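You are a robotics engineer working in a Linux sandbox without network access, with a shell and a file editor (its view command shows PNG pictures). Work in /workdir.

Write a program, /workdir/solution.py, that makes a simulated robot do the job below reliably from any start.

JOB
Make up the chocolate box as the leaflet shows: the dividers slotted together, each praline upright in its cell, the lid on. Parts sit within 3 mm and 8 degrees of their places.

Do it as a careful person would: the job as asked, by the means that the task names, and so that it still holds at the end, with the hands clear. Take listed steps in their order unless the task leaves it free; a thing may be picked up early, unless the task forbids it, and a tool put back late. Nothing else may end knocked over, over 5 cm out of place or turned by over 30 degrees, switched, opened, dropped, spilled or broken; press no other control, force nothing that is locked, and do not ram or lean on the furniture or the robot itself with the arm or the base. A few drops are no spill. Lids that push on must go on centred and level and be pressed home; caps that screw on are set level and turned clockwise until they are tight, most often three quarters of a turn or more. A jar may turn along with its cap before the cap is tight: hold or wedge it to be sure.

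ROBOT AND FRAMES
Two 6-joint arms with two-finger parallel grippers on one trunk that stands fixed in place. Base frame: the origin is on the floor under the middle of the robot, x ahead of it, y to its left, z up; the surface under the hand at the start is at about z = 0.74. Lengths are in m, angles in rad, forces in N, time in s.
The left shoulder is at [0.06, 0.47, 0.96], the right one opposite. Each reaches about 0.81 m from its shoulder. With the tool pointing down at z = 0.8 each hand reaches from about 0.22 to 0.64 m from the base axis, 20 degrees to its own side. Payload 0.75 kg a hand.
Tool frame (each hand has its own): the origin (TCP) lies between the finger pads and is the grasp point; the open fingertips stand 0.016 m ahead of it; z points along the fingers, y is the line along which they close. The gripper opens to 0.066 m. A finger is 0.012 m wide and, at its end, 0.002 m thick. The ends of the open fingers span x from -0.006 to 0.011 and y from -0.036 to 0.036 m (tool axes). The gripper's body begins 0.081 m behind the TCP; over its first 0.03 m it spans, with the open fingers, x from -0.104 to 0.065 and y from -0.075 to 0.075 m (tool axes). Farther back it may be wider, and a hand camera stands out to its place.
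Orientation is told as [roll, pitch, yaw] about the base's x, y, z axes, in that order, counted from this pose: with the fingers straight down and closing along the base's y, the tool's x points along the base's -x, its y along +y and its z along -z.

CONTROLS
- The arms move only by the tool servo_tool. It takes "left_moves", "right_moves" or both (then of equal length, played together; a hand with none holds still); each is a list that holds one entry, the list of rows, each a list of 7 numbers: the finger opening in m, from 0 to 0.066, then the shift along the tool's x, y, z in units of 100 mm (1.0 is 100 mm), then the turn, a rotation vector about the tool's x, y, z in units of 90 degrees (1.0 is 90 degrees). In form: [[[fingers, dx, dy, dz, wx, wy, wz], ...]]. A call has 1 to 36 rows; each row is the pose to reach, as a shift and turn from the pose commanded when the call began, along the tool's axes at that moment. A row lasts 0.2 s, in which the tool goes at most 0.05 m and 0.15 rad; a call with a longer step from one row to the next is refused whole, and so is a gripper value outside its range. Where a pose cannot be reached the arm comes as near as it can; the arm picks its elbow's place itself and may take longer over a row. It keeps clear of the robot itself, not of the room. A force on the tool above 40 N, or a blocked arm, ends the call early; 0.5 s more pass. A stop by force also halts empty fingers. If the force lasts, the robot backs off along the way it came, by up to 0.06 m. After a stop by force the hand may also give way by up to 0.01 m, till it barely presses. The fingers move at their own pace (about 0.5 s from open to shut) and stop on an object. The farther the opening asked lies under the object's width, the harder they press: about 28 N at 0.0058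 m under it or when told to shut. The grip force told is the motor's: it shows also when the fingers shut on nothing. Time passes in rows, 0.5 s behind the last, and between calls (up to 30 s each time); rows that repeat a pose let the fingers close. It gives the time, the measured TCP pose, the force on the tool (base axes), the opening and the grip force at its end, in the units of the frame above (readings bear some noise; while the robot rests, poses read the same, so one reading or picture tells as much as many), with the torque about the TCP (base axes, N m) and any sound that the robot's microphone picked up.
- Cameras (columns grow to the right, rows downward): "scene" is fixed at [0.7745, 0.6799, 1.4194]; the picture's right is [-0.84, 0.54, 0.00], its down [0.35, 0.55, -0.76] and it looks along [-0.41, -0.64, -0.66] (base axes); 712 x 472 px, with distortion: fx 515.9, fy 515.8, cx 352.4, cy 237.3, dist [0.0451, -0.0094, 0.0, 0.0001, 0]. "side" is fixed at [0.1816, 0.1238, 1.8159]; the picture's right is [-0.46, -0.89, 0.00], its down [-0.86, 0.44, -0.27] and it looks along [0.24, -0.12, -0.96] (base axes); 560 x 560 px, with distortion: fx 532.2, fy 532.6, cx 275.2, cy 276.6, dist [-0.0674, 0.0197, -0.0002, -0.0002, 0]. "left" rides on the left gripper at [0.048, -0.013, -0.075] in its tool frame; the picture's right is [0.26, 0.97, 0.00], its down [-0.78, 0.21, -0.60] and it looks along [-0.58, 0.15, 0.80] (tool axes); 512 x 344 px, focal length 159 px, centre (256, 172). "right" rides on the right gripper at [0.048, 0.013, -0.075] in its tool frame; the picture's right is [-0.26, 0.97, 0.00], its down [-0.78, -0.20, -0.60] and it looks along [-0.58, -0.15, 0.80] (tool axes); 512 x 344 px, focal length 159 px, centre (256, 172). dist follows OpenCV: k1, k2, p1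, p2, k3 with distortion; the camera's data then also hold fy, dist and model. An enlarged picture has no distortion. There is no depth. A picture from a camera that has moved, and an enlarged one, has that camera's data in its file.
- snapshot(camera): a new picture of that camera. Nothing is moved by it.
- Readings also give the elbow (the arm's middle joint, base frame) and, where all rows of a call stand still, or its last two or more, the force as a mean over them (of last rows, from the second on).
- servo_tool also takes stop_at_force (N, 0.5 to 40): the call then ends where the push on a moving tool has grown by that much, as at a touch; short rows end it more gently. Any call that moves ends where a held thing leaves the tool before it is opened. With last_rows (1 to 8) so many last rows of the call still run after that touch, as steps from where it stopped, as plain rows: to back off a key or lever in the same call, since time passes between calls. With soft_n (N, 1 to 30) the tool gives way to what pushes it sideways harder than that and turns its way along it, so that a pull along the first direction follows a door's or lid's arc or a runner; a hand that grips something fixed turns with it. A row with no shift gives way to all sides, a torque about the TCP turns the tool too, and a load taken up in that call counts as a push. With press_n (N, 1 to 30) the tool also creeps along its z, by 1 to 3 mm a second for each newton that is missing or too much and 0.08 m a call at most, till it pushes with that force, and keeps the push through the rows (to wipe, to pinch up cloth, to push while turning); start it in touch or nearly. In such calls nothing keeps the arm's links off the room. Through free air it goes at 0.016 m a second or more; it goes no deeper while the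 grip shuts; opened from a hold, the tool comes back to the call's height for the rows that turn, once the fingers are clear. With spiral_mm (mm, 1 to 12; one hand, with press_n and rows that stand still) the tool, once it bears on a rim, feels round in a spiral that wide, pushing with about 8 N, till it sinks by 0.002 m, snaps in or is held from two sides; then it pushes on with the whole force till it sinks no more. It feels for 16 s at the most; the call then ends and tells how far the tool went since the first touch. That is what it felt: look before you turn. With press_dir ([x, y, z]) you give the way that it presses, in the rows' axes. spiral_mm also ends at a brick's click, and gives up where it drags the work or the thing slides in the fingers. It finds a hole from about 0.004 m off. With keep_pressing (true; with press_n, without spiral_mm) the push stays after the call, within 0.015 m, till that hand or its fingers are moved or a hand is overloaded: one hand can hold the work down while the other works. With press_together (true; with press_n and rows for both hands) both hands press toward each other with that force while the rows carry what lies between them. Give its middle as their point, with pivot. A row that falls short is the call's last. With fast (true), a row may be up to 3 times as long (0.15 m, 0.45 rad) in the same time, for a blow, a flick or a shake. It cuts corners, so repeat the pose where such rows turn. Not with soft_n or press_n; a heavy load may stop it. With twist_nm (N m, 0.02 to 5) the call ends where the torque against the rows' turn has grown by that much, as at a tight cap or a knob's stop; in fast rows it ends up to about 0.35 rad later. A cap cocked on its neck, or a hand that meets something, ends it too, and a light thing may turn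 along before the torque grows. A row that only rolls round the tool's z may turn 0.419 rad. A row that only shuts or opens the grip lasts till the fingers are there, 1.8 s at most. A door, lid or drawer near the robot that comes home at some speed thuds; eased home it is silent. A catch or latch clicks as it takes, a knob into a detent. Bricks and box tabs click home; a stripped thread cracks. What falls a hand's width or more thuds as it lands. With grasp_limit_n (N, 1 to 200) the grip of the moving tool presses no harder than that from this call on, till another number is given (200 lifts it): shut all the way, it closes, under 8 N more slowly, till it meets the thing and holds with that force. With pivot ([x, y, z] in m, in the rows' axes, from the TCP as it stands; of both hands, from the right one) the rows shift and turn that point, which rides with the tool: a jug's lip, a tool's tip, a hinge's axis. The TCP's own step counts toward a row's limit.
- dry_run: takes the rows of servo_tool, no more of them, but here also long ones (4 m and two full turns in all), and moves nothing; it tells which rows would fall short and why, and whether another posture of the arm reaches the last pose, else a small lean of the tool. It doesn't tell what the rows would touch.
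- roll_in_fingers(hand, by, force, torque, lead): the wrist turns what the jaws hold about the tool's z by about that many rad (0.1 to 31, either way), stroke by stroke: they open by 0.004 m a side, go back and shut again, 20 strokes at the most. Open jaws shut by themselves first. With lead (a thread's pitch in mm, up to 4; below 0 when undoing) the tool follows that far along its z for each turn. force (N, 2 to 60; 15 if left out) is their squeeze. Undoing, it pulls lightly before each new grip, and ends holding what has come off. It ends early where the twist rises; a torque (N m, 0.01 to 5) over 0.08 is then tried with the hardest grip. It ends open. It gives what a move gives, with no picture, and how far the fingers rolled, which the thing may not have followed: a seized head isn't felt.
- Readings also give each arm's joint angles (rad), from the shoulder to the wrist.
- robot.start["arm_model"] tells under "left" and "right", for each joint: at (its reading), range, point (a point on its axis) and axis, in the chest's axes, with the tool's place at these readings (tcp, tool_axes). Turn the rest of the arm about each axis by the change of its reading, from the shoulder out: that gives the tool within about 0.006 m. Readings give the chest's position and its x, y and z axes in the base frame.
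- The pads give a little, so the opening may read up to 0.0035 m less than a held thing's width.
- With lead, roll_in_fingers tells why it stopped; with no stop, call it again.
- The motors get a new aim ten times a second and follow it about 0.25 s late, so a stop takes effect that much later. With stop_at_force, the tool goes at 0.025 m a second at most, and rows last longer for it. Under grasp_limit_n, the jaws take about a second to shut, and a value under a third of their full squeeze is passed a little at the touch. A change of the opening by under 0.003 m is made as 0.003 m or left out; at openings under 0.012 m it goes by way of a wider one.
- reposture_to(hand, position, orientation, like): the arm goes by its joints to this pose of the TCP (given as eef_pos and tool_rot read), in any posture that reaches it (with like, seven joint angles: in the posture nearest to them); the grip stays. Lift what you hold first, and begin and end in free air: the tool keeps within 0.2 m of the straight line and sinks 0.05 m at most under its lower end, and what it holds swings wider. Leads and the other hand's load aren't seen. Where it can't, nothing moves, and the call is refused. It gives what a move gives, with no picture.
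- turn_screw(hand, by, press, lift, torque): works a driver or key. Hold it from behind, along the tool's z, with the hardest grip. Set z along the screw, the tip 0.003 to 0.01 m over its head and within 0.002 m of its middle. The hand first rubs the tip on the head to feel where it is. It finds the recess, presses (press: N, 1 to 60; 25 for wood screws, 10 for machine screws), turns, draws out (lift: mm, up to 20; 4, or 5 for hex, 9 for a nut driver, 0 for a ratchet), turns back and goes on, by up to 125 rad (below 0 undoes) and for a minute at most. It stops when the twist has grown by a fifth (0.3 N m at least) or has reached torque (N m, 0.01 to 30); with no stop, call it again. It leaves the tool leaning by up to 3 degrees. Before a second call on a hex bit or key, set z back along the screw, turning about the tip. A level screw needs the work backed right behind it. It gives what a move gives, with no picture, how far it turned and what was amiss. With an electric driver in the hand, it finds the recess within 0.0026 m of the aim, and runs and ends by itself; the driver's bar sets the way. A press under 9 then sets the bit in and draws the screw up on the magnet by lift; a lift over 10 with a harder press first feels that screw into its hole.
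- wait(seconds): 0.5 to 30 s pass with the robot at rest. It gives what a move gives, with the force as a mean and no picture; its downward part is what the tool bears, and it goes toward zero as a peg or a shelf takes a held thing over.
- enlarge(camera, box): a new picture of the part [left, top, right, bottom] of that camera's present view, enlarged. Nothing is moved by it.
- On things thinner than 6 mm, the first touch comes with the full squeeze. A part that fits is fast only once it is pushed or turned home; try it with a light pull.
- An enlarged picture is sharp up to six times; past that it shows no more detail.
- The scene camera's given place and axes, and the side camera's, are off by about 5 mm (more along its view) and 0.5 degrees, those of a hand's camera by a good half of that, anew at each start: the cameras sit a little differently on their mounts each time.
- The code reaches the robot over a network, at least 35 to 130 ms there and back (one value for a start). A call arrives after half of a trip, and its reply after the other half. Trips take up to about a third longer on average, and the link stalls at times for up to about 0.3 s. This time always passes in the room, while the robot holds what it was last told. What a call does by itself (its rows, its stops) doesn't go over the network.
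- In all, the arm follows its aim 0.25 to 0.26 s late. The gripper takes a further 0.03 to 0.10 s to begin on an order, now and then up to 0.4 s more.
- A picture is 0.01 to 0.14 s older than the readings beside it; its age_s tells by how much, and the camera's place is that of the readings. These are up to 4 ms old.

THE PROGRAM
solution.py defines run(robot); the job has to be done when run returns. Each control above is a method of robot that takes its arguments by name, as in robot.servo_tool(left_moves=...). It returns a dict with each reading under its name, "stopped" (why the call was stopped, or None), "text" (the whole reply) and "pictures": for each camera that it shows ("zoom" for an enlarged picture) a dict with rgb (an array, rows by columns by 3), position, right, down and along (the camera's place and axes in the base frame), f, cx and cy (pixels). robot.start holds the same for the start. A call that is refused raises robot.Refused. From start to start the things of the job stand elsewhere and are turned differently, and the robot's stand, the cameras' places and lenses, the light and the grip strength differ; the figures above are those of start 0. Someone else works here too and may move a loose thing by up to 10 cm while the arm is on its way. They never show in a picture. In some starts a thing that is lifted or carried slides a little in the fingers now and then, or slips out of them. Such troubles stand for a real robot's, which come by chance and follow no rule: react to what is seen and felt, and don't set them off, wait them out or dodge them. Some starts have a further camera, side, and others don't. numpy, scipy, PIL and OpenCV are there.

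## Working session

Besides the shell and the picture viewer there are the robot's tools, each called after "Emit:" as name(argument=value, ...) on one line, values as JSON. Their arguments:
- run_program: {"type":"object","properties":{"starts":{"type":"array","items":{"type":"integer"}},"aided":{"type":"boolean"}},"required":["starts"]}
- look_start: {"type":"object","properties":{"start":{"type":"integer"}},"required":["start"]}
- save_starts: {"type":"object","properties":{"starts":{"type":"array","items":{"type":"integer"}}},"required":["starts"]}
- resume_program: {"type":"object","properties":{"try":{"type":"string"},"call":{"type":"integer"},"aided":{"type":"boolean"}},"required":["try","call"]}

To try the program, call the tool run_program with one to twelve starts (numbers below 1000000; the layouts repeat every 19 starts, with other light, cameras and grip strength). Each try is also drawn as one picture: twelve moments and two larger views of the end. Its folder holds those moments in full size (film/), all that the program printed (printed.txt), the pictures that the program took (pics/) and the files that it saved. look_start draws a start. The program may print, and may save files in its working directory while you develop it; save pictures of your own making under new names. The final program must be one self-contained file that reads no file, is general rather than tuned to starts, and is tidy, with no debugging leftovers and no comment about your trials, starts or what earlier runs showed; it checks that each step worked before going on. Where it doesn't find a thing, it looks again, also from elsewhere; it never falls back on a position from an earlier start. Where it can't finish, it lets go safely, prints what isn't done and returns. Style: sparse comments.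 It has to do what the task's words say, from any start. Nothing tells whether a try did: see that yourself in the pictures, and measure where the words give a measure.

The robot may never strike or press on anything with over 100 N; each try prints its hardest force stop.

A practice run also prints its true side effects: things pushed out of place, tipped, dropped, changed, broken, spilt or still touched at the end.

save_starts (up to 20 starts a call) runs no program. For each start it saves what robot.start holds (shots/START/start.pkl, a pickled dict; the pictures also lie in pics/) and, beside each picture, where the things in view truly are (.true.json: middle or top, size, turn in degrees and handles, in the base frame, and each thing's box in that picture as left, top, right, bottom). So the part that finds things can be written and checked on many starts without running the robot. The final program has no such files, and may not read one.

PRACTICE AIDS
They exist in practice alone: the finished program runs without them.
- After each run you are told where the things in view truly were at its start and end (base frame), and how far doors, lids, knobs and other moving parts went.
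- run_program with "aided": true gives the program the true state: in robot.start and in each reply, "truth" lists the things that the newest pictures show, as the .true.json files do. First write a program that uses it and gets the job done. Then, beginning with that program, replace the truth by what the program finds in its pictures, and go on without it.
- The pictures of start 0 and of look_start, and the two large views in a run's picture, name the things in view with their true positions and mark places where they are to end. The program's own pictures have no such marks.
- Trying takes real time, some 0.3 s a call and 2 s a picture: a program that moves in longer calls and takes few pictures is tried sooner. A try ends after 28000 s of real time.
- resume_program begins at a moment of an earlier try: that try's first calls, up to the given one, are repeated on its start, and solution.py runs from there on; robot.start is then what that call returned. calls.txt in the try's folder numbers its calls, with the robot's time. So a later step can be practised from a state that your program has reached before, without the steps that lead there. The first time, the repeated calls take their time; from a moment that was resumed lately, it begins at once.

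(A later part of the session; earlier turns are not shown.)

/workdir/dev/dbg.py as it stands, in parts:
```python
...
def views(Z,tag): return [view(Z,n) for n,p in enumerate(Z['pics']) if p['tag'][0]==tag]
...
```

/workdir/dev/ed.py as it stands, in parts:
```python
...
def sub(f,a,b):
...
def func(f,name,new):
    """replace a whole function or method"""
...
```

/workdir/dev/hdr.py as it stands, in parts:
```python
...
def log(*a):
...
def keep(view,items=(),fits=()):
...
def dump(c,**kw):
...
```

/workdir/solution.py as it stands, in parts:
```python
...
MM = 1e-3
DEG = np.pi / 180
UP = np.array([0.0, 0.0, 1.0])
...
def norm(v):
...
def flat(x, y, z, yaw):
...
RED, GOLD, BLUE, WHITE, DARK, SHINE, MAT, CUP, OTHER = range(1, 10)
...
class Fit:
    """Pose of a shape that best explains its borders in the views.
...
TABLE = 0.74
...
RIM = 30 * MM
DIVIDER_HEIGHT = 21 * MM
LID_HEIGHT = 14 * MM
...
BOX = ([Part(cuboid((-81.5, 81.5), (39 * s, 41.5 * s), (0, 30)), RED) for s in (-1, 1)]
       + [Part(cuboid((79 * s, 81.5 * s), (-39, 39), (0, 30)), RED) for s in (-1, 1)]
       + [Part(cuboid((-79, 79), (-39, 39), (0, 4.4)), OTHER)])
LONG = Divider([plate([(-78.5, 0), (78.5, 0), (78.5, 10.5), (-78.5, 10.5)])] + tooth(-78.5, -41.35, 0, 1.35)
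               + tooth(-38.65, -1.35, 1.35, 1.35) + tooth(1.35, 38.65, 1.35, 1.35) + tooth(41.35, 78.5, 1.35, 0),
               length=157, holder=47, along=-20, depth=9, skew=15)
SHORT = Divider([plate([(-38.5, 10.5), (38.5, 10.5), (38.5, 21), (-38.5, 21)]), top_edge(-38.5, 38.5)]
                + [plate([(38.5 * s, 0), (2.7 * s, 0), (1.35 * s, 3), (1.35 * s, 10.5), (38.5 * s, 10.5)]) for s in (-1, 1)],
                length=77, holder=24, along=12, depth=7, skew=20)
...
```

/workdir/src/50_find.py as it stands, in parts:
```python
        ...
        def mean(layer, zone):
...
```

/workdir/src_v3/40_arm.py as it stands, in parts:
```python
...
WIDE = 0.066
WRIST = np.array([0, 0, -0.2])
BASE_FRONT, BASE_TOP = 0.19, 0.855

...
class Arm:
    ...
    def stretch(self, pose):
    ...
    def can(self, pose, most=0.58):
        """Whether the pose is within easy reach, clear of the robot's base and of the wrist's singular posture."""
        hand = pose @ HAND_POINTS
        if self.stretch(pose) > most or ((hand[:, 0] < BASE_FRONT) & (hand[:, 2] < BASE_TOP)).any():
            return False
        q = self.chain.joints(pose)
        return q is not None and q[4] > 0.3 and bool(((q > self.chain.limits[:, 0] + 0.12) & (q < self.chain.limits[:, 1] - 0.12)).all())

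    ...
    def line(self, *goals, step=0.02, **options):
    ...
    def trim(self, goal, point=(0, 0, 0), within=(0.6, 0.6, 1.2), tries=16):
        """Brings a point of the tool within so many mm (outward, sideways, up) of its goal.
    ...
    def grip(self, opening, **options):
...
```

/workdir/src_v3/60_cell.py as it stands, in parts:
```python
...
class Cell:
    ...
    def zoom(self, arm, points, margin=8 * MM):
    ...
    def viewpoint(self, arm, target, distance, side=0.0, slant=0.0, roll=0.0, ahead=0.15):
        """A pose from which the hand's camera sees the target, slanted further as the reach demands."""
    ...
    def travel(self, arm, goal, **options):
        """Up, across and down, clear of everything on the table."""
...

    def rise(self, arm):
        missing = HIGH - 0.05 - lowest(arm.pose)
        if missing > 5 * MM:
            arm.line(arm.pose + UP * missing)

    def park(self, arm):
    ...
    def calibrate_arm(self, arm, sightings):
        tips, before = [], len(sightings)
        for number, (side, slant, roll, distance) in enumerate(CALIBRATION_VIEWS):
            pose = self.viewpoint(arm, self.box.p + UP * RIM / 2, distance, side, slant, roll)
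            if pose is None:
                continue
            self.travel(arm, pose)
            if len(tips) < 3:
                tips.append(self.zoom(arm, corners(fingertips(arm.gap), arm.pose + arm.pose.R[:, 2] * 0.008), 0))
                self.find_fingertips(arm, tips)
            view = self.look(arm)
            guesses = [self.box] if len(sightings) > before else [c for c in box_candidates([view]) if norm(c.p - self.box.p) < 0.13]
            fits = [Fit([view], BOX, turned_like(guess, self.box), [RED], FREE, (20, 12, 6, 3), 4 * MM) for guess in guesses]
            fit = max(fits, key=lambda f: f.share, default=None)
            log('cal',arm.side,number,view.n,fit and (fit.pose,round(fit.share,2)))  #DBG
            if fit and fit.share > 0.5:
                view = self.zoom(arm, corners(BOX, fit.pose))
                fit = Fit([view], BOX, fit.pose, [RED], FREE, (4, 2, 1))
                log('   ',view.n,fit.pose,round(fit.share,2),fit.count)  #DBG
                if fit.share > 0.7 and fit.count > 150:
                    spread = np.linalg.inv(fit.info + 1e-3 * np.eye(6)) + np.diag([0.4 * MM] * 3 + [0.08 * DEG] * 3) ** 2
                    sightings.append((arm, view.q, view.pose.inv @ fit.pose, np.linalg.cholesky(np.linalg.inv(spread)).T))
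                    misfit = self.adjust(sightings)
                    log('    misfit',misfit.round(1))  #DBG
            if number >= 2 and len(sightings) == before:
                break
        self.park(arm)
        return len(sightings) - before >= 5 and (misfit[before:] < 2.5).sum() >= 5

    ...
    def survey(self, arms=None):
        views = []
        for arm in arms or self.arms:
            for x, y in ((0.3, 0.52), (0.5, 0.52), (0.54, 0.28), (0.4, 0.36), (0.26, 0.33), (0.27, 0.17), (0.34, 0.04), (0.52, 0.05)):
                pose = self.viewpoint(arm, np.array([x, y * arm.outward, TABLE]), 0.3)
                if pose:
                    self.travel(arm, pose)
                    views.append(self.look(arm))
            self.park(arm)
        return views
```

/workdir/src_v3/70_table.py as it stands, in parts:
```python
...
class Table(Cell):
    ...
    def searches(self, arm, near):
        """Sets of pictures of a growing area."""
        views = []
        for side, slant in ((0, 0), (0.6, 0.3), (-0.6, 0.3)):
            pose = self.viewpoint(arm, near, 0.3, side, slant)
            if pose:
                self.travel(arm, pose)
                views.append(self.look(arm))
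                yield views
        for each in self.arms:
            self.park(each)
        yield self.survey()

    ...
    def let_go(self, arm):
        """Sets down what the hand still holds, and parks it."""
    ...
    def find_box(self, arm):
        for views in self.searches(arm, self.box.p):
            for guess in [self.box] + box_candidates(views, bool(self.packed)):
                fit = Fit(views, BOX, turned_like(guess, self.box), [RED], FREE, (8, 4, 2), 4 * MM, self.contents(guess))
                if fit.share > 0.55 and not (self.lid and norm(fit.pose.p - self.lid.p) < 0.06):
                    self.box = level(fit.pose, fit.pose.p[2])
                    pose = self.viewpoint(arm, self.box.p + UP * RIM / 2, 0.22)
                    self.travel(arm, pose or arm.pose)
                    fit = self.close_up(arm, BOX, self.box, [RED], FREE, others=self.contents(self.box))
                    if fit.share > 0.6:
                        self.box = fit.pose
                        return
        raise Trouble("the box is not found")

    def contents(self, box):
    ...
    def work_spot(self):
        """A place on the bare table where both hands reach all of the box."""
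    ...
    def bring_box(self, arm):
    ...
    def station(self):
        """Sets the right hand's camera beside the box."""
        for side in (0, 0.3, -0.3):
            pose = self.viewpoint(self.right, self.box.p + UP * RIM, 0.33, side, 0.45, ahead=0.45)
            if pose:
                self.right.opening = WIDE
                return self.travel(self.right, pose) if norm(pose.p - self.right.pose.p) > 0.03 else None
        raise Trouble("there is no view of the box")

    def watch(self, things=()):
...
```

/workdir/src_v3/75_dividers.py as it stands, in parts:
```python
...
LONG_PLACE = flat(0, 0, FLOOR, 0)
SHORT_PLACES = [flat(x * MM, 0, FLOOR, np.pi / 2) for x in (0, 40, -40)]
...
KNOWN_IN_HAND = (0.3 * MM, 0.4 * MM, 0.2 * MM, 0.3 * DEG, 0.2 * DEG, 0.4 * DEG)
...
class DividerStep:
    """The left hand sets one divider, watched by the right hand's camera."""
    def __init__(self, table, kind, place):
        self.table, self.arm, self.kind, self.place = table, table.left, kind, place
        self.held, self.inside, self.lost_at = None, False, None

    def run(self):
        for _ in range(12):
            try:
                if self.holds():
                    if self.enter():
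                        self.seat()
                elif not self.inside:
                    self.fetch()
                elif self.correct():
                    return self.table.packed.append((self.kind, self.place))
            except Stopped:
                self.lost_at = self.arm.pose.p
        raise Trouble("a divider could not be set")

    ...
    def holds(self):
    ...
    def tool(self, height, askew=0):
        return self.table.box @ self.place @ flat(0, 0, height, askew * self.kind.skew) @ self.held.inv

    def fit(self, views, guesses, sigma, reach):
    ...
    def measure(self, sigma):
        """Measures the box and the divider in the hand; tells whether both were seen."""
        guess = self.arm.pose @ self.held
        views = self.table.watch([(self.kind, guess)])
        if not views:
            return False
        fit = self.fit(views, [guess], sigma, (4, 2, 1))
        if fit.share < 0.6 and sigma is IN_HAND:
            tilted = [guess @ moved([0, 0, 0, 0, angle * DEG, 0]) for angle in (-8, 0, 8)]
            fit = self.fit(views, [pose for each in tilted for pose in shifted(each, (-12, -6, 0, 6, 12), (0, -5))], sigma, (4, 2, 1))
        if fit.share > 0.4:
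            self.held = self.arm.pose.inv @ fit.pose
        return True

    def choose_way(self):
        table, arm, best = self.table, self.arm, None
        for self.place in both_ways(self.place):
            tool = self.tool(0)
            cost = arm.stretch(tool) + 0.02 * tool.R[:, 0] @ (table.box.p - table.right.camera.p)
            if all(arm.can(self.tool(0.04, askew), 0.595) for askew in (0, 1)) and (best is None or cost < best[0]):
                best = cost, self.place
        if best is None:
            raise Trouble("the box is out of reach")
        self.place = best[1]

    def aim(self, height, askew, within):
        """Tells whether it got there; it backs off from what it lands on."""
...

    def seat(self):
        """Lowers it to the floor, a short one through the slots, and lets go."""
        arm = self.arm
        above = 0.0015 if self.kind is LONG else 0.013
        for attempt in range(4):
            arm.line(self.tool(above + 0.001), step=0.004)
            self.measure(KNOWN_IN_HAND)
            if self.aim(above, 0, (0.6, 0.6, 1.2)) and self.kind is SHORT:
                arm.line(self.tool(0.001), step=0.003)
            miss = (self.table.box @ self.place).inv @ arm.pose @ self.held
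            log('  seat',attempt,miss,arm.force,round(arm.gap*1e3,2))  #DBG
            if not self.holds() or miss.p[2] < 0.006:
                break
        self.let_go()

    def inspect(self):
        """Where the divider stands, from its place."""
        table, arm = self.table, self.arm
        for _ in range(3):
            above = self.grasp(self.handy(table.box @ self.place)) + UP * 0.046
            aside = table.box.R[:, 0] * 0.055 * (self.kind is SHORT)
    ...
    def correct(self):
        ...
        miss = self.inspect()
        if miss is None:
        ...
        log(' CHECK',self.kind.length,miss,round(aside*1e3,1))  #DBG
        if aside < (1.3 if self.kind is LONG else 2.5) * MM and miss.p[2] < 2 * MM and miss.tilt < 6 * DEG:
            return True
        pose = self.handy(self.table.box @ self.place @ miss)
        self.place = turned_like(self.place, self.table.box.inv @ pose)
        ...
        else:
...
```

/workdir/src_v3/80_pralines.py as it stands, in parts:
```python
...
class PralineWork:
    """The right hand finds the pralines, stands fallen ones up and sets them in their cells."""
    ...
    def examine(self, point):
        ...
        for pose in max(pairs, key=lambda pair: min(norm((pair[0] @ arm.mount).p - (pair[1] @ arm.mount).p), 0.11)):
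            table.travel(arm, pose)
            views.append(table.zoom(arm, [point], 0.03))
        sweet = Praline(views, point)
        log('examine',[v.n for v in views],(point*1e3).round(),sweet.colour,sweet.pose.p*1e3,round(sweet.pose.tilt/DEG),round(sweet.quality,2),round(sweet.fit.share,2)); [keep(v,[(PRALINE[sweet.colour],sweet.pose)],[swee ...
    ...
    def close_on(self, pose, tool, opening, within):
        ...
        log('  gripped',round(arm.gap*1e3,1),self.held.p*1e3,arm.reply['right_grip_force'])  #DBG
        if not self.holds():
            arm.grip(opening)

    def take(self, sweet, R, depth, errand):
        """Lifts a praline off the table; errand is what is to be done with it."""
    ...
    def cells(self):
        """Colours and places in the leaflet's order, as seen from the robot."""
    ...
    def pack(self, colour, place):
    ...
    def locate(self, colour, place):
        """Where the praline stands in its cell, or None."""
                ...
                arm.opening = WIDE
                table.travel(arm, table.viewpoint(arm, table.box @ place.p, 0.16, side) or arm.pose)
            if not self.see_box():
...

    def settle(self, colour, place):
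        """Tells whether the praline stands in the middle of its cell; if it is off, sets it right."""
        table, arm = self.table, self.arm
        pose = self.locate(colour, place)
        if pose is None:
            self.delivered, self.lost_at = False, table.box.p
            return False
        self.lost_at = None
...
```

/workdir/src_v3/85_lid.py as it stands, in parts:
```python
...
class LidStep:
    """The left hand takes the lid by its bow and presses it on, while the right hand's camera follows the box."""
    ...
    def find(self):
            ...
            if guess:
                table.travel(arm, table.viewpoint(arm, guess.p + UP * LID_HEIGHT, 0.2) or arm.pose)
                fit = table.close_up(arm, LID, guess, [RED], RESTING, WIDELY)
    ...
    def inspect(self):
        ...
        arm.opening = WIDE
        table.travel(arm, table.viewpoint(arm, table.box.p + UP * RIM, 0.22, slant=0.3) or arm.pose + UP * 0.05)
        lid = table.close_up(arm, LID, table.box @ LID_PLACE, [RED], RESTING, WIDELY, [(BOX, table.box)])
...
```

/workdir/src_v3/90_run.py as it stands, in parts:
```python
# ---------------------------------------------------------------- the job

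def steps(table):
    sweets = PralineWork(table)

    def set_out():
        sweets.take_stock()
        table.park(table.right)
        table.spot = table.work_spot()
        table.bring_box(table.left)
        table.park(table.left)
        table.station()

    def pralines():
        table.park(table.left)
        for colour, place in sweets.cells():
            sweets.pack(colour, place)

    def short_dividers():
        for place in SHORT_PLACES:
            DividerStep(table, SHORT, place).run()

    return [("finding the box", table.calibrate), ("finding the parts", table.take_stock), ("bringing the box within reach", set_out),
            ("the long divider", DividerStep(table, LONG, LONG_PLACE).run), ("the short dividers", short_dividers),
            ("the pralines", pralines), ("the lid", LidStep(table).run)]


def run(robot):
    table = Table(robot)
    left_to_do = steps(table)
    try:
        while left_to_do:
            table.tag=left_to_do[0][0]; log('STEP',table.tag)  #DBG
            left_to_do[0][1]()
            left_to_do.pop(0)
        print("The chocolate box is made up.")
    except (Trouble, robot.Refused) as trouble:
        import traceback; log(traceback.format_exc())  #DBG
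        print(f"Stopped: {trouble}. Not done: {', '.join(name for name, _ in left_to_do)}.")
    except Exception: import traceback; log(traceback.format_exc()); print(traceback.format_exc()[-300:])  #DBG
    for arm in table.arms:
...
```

```bash
cd /workdir; cat runs/021_start2[12]/log.txt > /tmp/l.txt; python3 - <<'E'
import numpy as np,re
np.set_printoptions(precision=2,suppress=True,linewidth=200)
L=[l.split() for l in open('/tmp/l.txt')]
for tag,mode in (('HOLD','0'),('HOLD','1'),('DOWN','0')):
    A=np.array([[float(x) for x in l[3:6]] for l in L if l[0]==tag and l[2]==mode]); print(tag,mode,len(A),'mean',A.mean(0),'sd',A.std(0),'max',abs(A).max(0))
E
grep "STEPS left" /tmp/l.txt | cut -c12-260; grep "HOLD right" /tmp/l.txt | cut -c12- | tr '\n' ';'
```

```text
HOLD 0 32 mean [ 0.07 -0.   -0.06] sd [0.62 0.52 0.51] max [1.6 1.5 1.3]
HOLD 1 32 mean [0.   0.01 0.23] sd [0.55 0.41 0.65] max [1.2 1.4 2.6]
DOWN 0 32 mean [-0.54 -0.02 -0.12] sd [1.06 0.86 2.15] max [3.4 2.4 5.3]
[[-1.4, -0.1, -3.2], [0.7, -0.1, -0.2], [0.6, -0.1, -0.6], [-0.1, -0.4, -2.8], [0.2, -0.2, -1.4], [-0.1, -0.2, -2.0]] | [[-0.2, 0.3, -4.7]]
[[-0.5, -0.4, -2.3]] | [[-0.5, -0.3, -5.1]]
[[1.7, -2.2, -0.6], [-1.1, -2.3, -3.8], [-0.6, -2.2, -3.6], [0.0, -1.7, -1.1], [-0.9, -1.1, -3.4], [-0.0, -0.6, -3.9], [-0.4, -0.6, -3.1], [-0.4, 0.1, -3.0], [-0.7, -0.9, -3.1], [-1.1, -0.8, -1.8], [-0.9, -0.9, -2.6], [-1.0, -1.0, -2.6], [-0.4, -1.0
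[[-1.3, -0.6, -2.2], [-1.1, -1.5, -2.1], [0.1, -1.6, -1.0], [-0.2, -1.7, -1.9], [-0.2, -1.3, -1.9], [-0.3, -0.8, -2.1], [0.1, -0.7, -2.1], [0.1, -1.0, -2.1], [0.0, -0.9, -2.1], [0.0, -0.7, -2.0]] | [[-0.9, -0.9, -6.0], [-0.3, -0.9, -5.3], [-0.2, -0.
[[-0.1, -0.0, -1.2], [-0.0, 0.6, -2.1], [-0.3, 0.7, -2.1], [-0.3, 0.3, -2.1]] | [[0.6, 0.3, -2.5], [-0.4, 0.9, -4.9], [-0.7, 0.9, -4.9], [-0.7, 0.9, -4.8], [-0.4, 0.2, -4.6]]
[[-0.3, -1.4, -0.2], [-0.2, -1.6, -0.5], [0.1, -1.6, -0.7], [0.0, -1.6, -0.8], [0.0, -1.0, -1.7], [-0.0, -0.8, -1.2], [0.8, -1.1, -1.2], [0.8, -1.0, -1.7], [-0.6, -1.3, -1.6], [-0.9, -1.3, -1.1], [0.9, 0.4, -1.0], [0.2, -1.1, -1.0], [0.1, -1.2, -1.5
[[-2.2, -0.2, -8.5], [-2.7, -0.1, -7.2], [-1.0, -0.7, -5.7], [-0.7, -0.9, -4.8], [-0.9, -0.6, -3.8], [-0.8, -0.7, -2.2], [0.6, -0.6, -2.2]] | [[-1.2, -0.6, -9.6], [-1.3, -0.6, -7.9], [-1.1, -0.6, -7.5], [-0.8, -0.6, -7.1], [1.4, -1.1, -5.6], [-0.4, 
[[-0.1, -0.2, 1.1], [0.8, -0.2, 0.2], [2.1, 0.1, -0.1], [-0.3, -0.3, 0.7], [-0.4, -0.3, 0.4], [0.2, -0.4, -0.6], [-0.1, -0.3, -0.5], [1.9, -0.5, -0.6], [1.9, -0.5, -0.9], [0.3, -0.4, -1.4]] | [[0.4, -0.2, -1.6], [0.9, -0.6, -1.5], [1.1, -1.0, -1.6],
[[-1.7, 0.2, -2.7], [-1.5, 0.2, -3.2], [-2.0, 0.4, -4.0], [-2.1, 0.5, -3.3], [-2.2, 0.4, -3.2], [-1.6, 0.5, -3.3], [-2.3, 0.6, -4.2], [-2.8, 0.5, -4.4], [-2.5, 0.6, -3.4], [-1.9, 0.4, -4.5], [-1.8, 0.5, -3.4], [-2.3, 0.6, -4.0], [-2.2, 0.4, -3.3], [
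[[1.1, 0.1, 1.1], [1.0, -0.1, 0.6], [-0.1, -0.0, -0.3], [0.3, -0.1, -0.8], [0.1, 0.2, -1.1], [0.7, 0.3, -1.3], [0.5, 0.2, -1.5]] | [[0.1, 0.2, -1.7], [1.2, 0.2, -2.0], [1.1, -0.0, -2.1], [0.5, 0.0, -2.2], [0.3, 0.1, -3.0], [0.2, 0.2, -3.5], [0.7, 0.
[[-0.2, 0.1, -0.4], [0.1, 0.5, -0.8], [-1.1, 0.3, -2.3], [-0.2, 0.6, -1.9]] | [[-0.2, 0.8, -3.6], [0.5, 0.7, -4.5], [-0.1, 0.7, -7.3], [0.9, 0.5, -4.4], [-0.9, 0.7, -6.2], [-0.8, 0.9, -6.2], [-0.6, 0.9, -6.0], [0.8, 0.9, -4.6], [-0.3, -0.6, -6.0]]
[[0.3, -0.1, -1.6]] | [[-0.3, -0.2, -4.1], [-0.1, -0.2, -5.7]]
[[0.3, -0.1, -4.8], [-0.3, 0.1, -5.0], [-0.1, 0.1, -4.4], [-0.6, 0.2, -3.7], [0.4, 0.3, -3.4], [0.4, 0.3, -3.1], [0.9, 0.2, -2.2], [-1.6, 0.4, -2.0], [-1.0, 0.7, -2.0], [-0.6, 0.2, -1.9]] | [[0.7, 0.2, -6.5], [-0.5, -0.1, -6.9], [-0.5, -0.1, -6.8], 
[[0.2, -0.2, 1.5], [0.4, -0.3, 1.5], [1.4, 0.2, 1.6], [1.4, 0.4, 1.5], [0.9, 0.4, 0.9], [0.9, 0.4, 0.8], [0.8, 0.5, 0.6], [0.8, 0.5, 0.5], [0.5, 0.5, 0.3], [0.5, 0.5, 0.2], [0.3, 0.5, -0.1], [0.4, 0.6, -0.2], [0.3, 0.6, -0.2], [0.3, 0.6, -0.3], [0.4
[[-0.1, -0.6, 1.0], [0.1, -0.6, 1.1], [0.1, -0.3, 1.1], [0.5, -0.3, -0.5], [0.7, -0.3, -0.4], [0.8, -0.4, -0.3], [0.5, -0.4, -0.3], [0.5, -0.4, -0.3], [0.6, -0.4, -0.3], [0.7, -0.4, -0.3], [0.7, -0.5, -0.5], [-0.8, -0.5, -1.2]] | [[1.1, -0.2, -1.0],
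[[1.3, -0.1, -0.5], [1.5, -0.2, -0.6], [0.3, -0.3, -1.7]] | [[-0.1, -0.4, -3.4], [-0.1, -0.2, -4.5], [0.1, -0.2, -4.4], [0.1, -0.2, -5.0]]
0 -1.6 1.0 -0.4;1 -0.3 0.3 0.7;0 1.0 0.4 0.4;1 0.3 0.0 0.9;0 0.2 -0.0 -1.3;1 -0.9 -0.3 0.1;0 0.6 -0.1 0.4;1 0.8 0.1 0.0;0 0.1 -0.1 -0.3;1 -0.7 0.0 -1.4;0 1.4 -0.5 0.1;1 -0.1 -0.1 0.2;0 0.2 -0.3 -0.5;1 0.1 0.1 -0.4;0 -0.6 -0.5 0.2;1 0.2 0.1 0.2;0 0.2 -0.7 0.2;1 0.1 0.3 0.4;0 -0.1 0.2 0.3;1 0.3 -0.4 1.0;0 0.1 0.0 0.4;1 0.7 -1.4 0.1;0 0.8 0.1 -0.1;1 0.1 -0.7 -0.8;0 0.1 0.2 -0.4;1 0.1 0.6 0.7;0 -0.3 -1.5 -0.2;1 0.1 0.0 0.2;0 -0.3 -0.2 0.1;1 -0.3 0.5 -0.0;0 0.3 -0.0 -0.1;1 0.0 0.7 0.2;
```

```bash
cd /workdir/dev; cat > e2.py <<'E'
from ed import *
sub('40_arm.py','BASE_FRONT, BASE_TOP = 0.19, 0.855','BASE_FRONT, BASE_TOP, POST = 0.19, 0.855, 0.13')
sub('40_arm.py','''        if self.stretch(pose) > most or ((hand[:, 0] < BASE_FRONT) & (hand[:, 2] < BASE_TOP)).any():
''','''        at_post = np.linalg.norm(hand[:, :2] - self.chain.shoulder[:2], axis=1) < POST
        if self.stretch(pose) > most or (at_post | (hand[:, 0] < BASE_FRONT) & (hand[:, 2] < BASE_TOP)).any():
''')
sub('60_cell.py','''    def rise(self, arm):
''','''    def visit(self, arm, pose):
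        """Goes to a viewpoint, if there is one; tells whether the hand got there."""
        try:
            return pose is not None and not self.travel(arm, pose)
        except Stopped:
            return False

    def rise(self, arm):
''')
sub('60_cell.py','''            pose = self.viewpoint(arm, self.box.p + UP * RIM / 2, distance, side, slant, roll)
            if pose is None:
                continue
            self.travel(arm, pose)
''','''            if not self.visit(arm, self.viewpoint(arm, self.box.p + UP * RIM / 2, distance, side, slant, roll)):
                continue
''')
sub('60_cell.py','''                pose = self.viewpoint(arm, np.array([x, y * arm.outward, TABLE]), 0.3)
                if pose:
                    self.travel(arm, pose)
''','''                if self.visit(arm, self.viewpoint(arm, np.array([x, y * arm.outward, TABLE]), 0.3)):
''')
sub('70_table.py','''            pose = self.viewpoint(arm, near, 0.3, side, slant)
            if pose:
                self.travel(arm, pose)
''','''            if self.visit(arm, self.viewpoint(arm, near, 0.3, side, slant)):
''')
sub('70_table.py','''                    pose = self.viewpoint(arm, self.box.p + UP * RIM / 2, 0.22)
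                    self.travel(arm, pose or arm.pose)
''','''                    self.visit(arm, self.viewpoint(arm, self.box.p + UP * RIM / 2, 0.22))
''')
sub('70_table.py','''            if pose:
                self.right.opening = WIDE
                return self.travel(self.right, pose) if norm(pose.p - self.right.pose.p) > 0.03 else None
''','''            self.right.opening = WIDE
            if pose and (norm(pose.p - self.right.pose.p) < 0.03 or self.visit(self.right, pose)):
                return
''')
sub('80_pralines.py','''            table.travel(arm, pose)
            views.append(table.zoom(arm, [point], 0.03))
''','''            if not table.visit(arm, pose):
                return None
            views.append(table.zoom(arm, [point], 0.03))
''')
sub('80_pralines.py','table.travel(arm, table.viewpoint(arm, table.box @ place.p, 0.16, side) or arm.pose)','table.visit(arm, table.viewpoint(arm, table.box @ place.p, 0.16, side))')
sub('80_pralines.py','''        if not self.holds():
            arm.grip(opening)
''','''        if not self.holds():
            arm.grip(opening)
            arm.line(arm.pose + UP * 0.03)
''')
func('80_pralines.py','settle','''
    def settle(self, colour, place):
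        """Tells whether the praline stands in its cell."""
        pose = self.locate(colour, place)
        self.delivered, self.lost_at = False, None if pose else self.table.box.p
        return pose is not None
''')
sub('85_lid.py','table.travel(arm, table.viewpoint(arm, guess.p + UP * LID_HEIGHT, 0.2) or arm.pose)','table.visit(arm, table.viewpoint(arm, guess.p + UP * LID_HEIGHT, 0.2))')
sub('85_lid.py','table.travel(arm, table.viewpoint(arm, table.box.p + UP * RIM, 0.22, slant=0.3) or arm.pose + UP * 0.05)','table.visit(arm, table.viewpoint(arm, table.box.p + UP * RIM, 0.22, slant=0.3))')

# dividers
sub('75_dividers.py','''        self.held, self.inside, self.lost_at = None, False, None
''','''        self.held, self.inside, self.lost_at = None, False, None
        self.strict, self.bias = 3, np.zeros(3)
''')
sub('75_dividers.py','''        return self.table.box @ self.place @ flat(0, 0, height, askew * self.kind.skew) @ self.held.inv
''','''        return self.table.box @ (self.place + self.bias) @ flat(0, 0, height, askew * self.kind.skew) @ self.held.inv
''')
sub('75_dividers.py','''        if fit.share > 0.4:
            self.held = self.arm.pose.inv @ fit.pose
        return True
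''','''        if fit.share > 0.4:
            self.held = self.arm.pose.inv @ fit.pose
        if self.kind is SHORT:
            self.find_slot(views)
        return True

    def find_slot(self, views):
        """Shifts the aim toward where the long divider stands."""
        table = self.table
        others = [(BOX, table.box), (SHORT, self.arm.pose @ self.held)] + table.contents(table.box)[1:]
        fit = Fit(views, LONG, table.box @ LONG_PLACE, [SHINE, GOLD], (0.5 * MM, 2 * MM, 0.3 * MM, 1 * DEG, 0.2 * DEG, 2 * DEG), (3, 1.5, 1), others=others)
        slot = table.box.inv @ fit.pose @ [self.place.p[0], 0, DIVIDER_HEIGHT / 2]
        log('  slot',slot*1e3,round(fit.share,2),fit.count); [keep(v,[(LONG,fit.pose)],[fit]) for v in views]  #DBG
        if fit.share > 0.5:
            self.bias = np.clip(slot - self.place.p, -1.2 * MM, 1.2 * MM) * [0.5, 1, 0]
''')
func('75_dividers.py','seat','''
    def seat(self):
        """Lowers it to the floor, a short one through the slots, and lets go."""
        arm = self.arm
        above = 0.0015 if self.kind is LONG else 0.0125
        for attempt in range(4):
            arm.line(self.tool(above + 0.001), step=0.004)
            self.measure(KNOWN_IN_HAND)
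            if self.aim(above, 0, (0.6, 0.6, 1.2)) and self.kind is SHORT:
                arm.line(self.tool(0.006), step=0.003)
                log('  mouth',(self.table.box @ self.place).inv @ arm.pose @ self.held,arm.force)  #DBG
                arm.trim(self.tool(0.005), self.held.p, (1.2, 1.2, 1.8), 6)
                if arm.pose.p[2] < self.tool(0.008).p[2]:
                    arm.line(self.tool(0.001), step=0.003)
            miss = (self.table.box @ self.place).inv @ arm.pose @ self.held
            log('  seat',attempt,miss,arm.force,round(arm.gap*1e3,2))  #DBG
            if not self.holds() or miss.p[2] < 0.0075:
                break
        self.let_go()
''')
sub('75_dividers.py','''        if aside < (1.3 if self.kind is LONG else 2.5) * MM and miss.p[2] < 2 * MM and miss.tilt < 6 * DEG:
            return True
''','''        centred = self.kind is SHORT or aside < 1.4 * MM and (abs((miss @ [0, 0, 0.01])[1]) < 0.8 * MM or self.strict <= 0)
        if centred and aside < 2.5 * MM and miss.p[2] < 2 * MM and miss.tilt < 6 * DEG:
            return True
        self.strict -= 1
''')
sub('75_dividers.py','for _ in range(12):','for _ in range(16):')
open('/workdir/src/90_run.py','w').write('''# ---------------------------------------------------------------- the job

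def steps(table):
    sweets = PralineWork(table)

    def set_out():
        table.park(table.right)
        table.spot = table.work_spot()
        table.bring_box(table.left)
        table.park(table.left)
        table.station()

    def pralines():
        table.park(table.left)
        for colour, place in sweets.cells():
            if all(norm(place.p - other.p) > MM for _, other in table.packed):
                sweets.pack(colour, place)

    return [("finding the box", table.calibrate), ("finding the parts", table.take_stock), ("finding the pralines", sweets.take_stock),
            ("bringing the box within reach", set_out), ("the long divider", DividerStep(table, LONG, LONG_PLACE).run),
            *[(f"short divider {k + 1}", DividerStep(table, SHORT, place).run) for k, place in enumerate(SHORT_PLACES)],
            ("the pralines", pralines), ("the lid", LidStep(table).run)]


def persist(step):
    for _ in range(2):
        try:
            return step()
        except Stopped:
            continue
    return step()


def run(robot):
    table = Table(robot)
    left_to_do = steps(table)
    try:
        while left_to_do:
            table.tag=left_to_do[0][0]; log('STEP',table.tag,table.left.reply['t'])  #DBG
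            persist(left_to_do[0][1])
            left_to_do.pop(0)
        print("The chocolate box is made up.")
    except (Trouble, robot.Refused) as trouble:
        import traceback; log(traceback.format_exc())  #DBG
        print(f"Stopped: {trouble}. Not done: {', '.join(name for name, _ in left_to_do)}.")
    except Exception: import traceback; log(traceback.format_exc()); print(traceback.format_exc()[-300:])  #DBG
    for arm in table.arms:
        try:
            persist(partial(table.let_go, arm))
        except (Trouble, robot.Refused) as trouble:
            print(f"The {arm.side} hand is not clear: {trouble}.")
    dump(table)  #DBG
''')
E
python3 e2.py; sed -i '/^CENTRED/d' hdr.py; cd ..; python3 build.py dev; python3 -m pyflakes solution.py 2>/dev/null | head
```

```text
2036 lines
```

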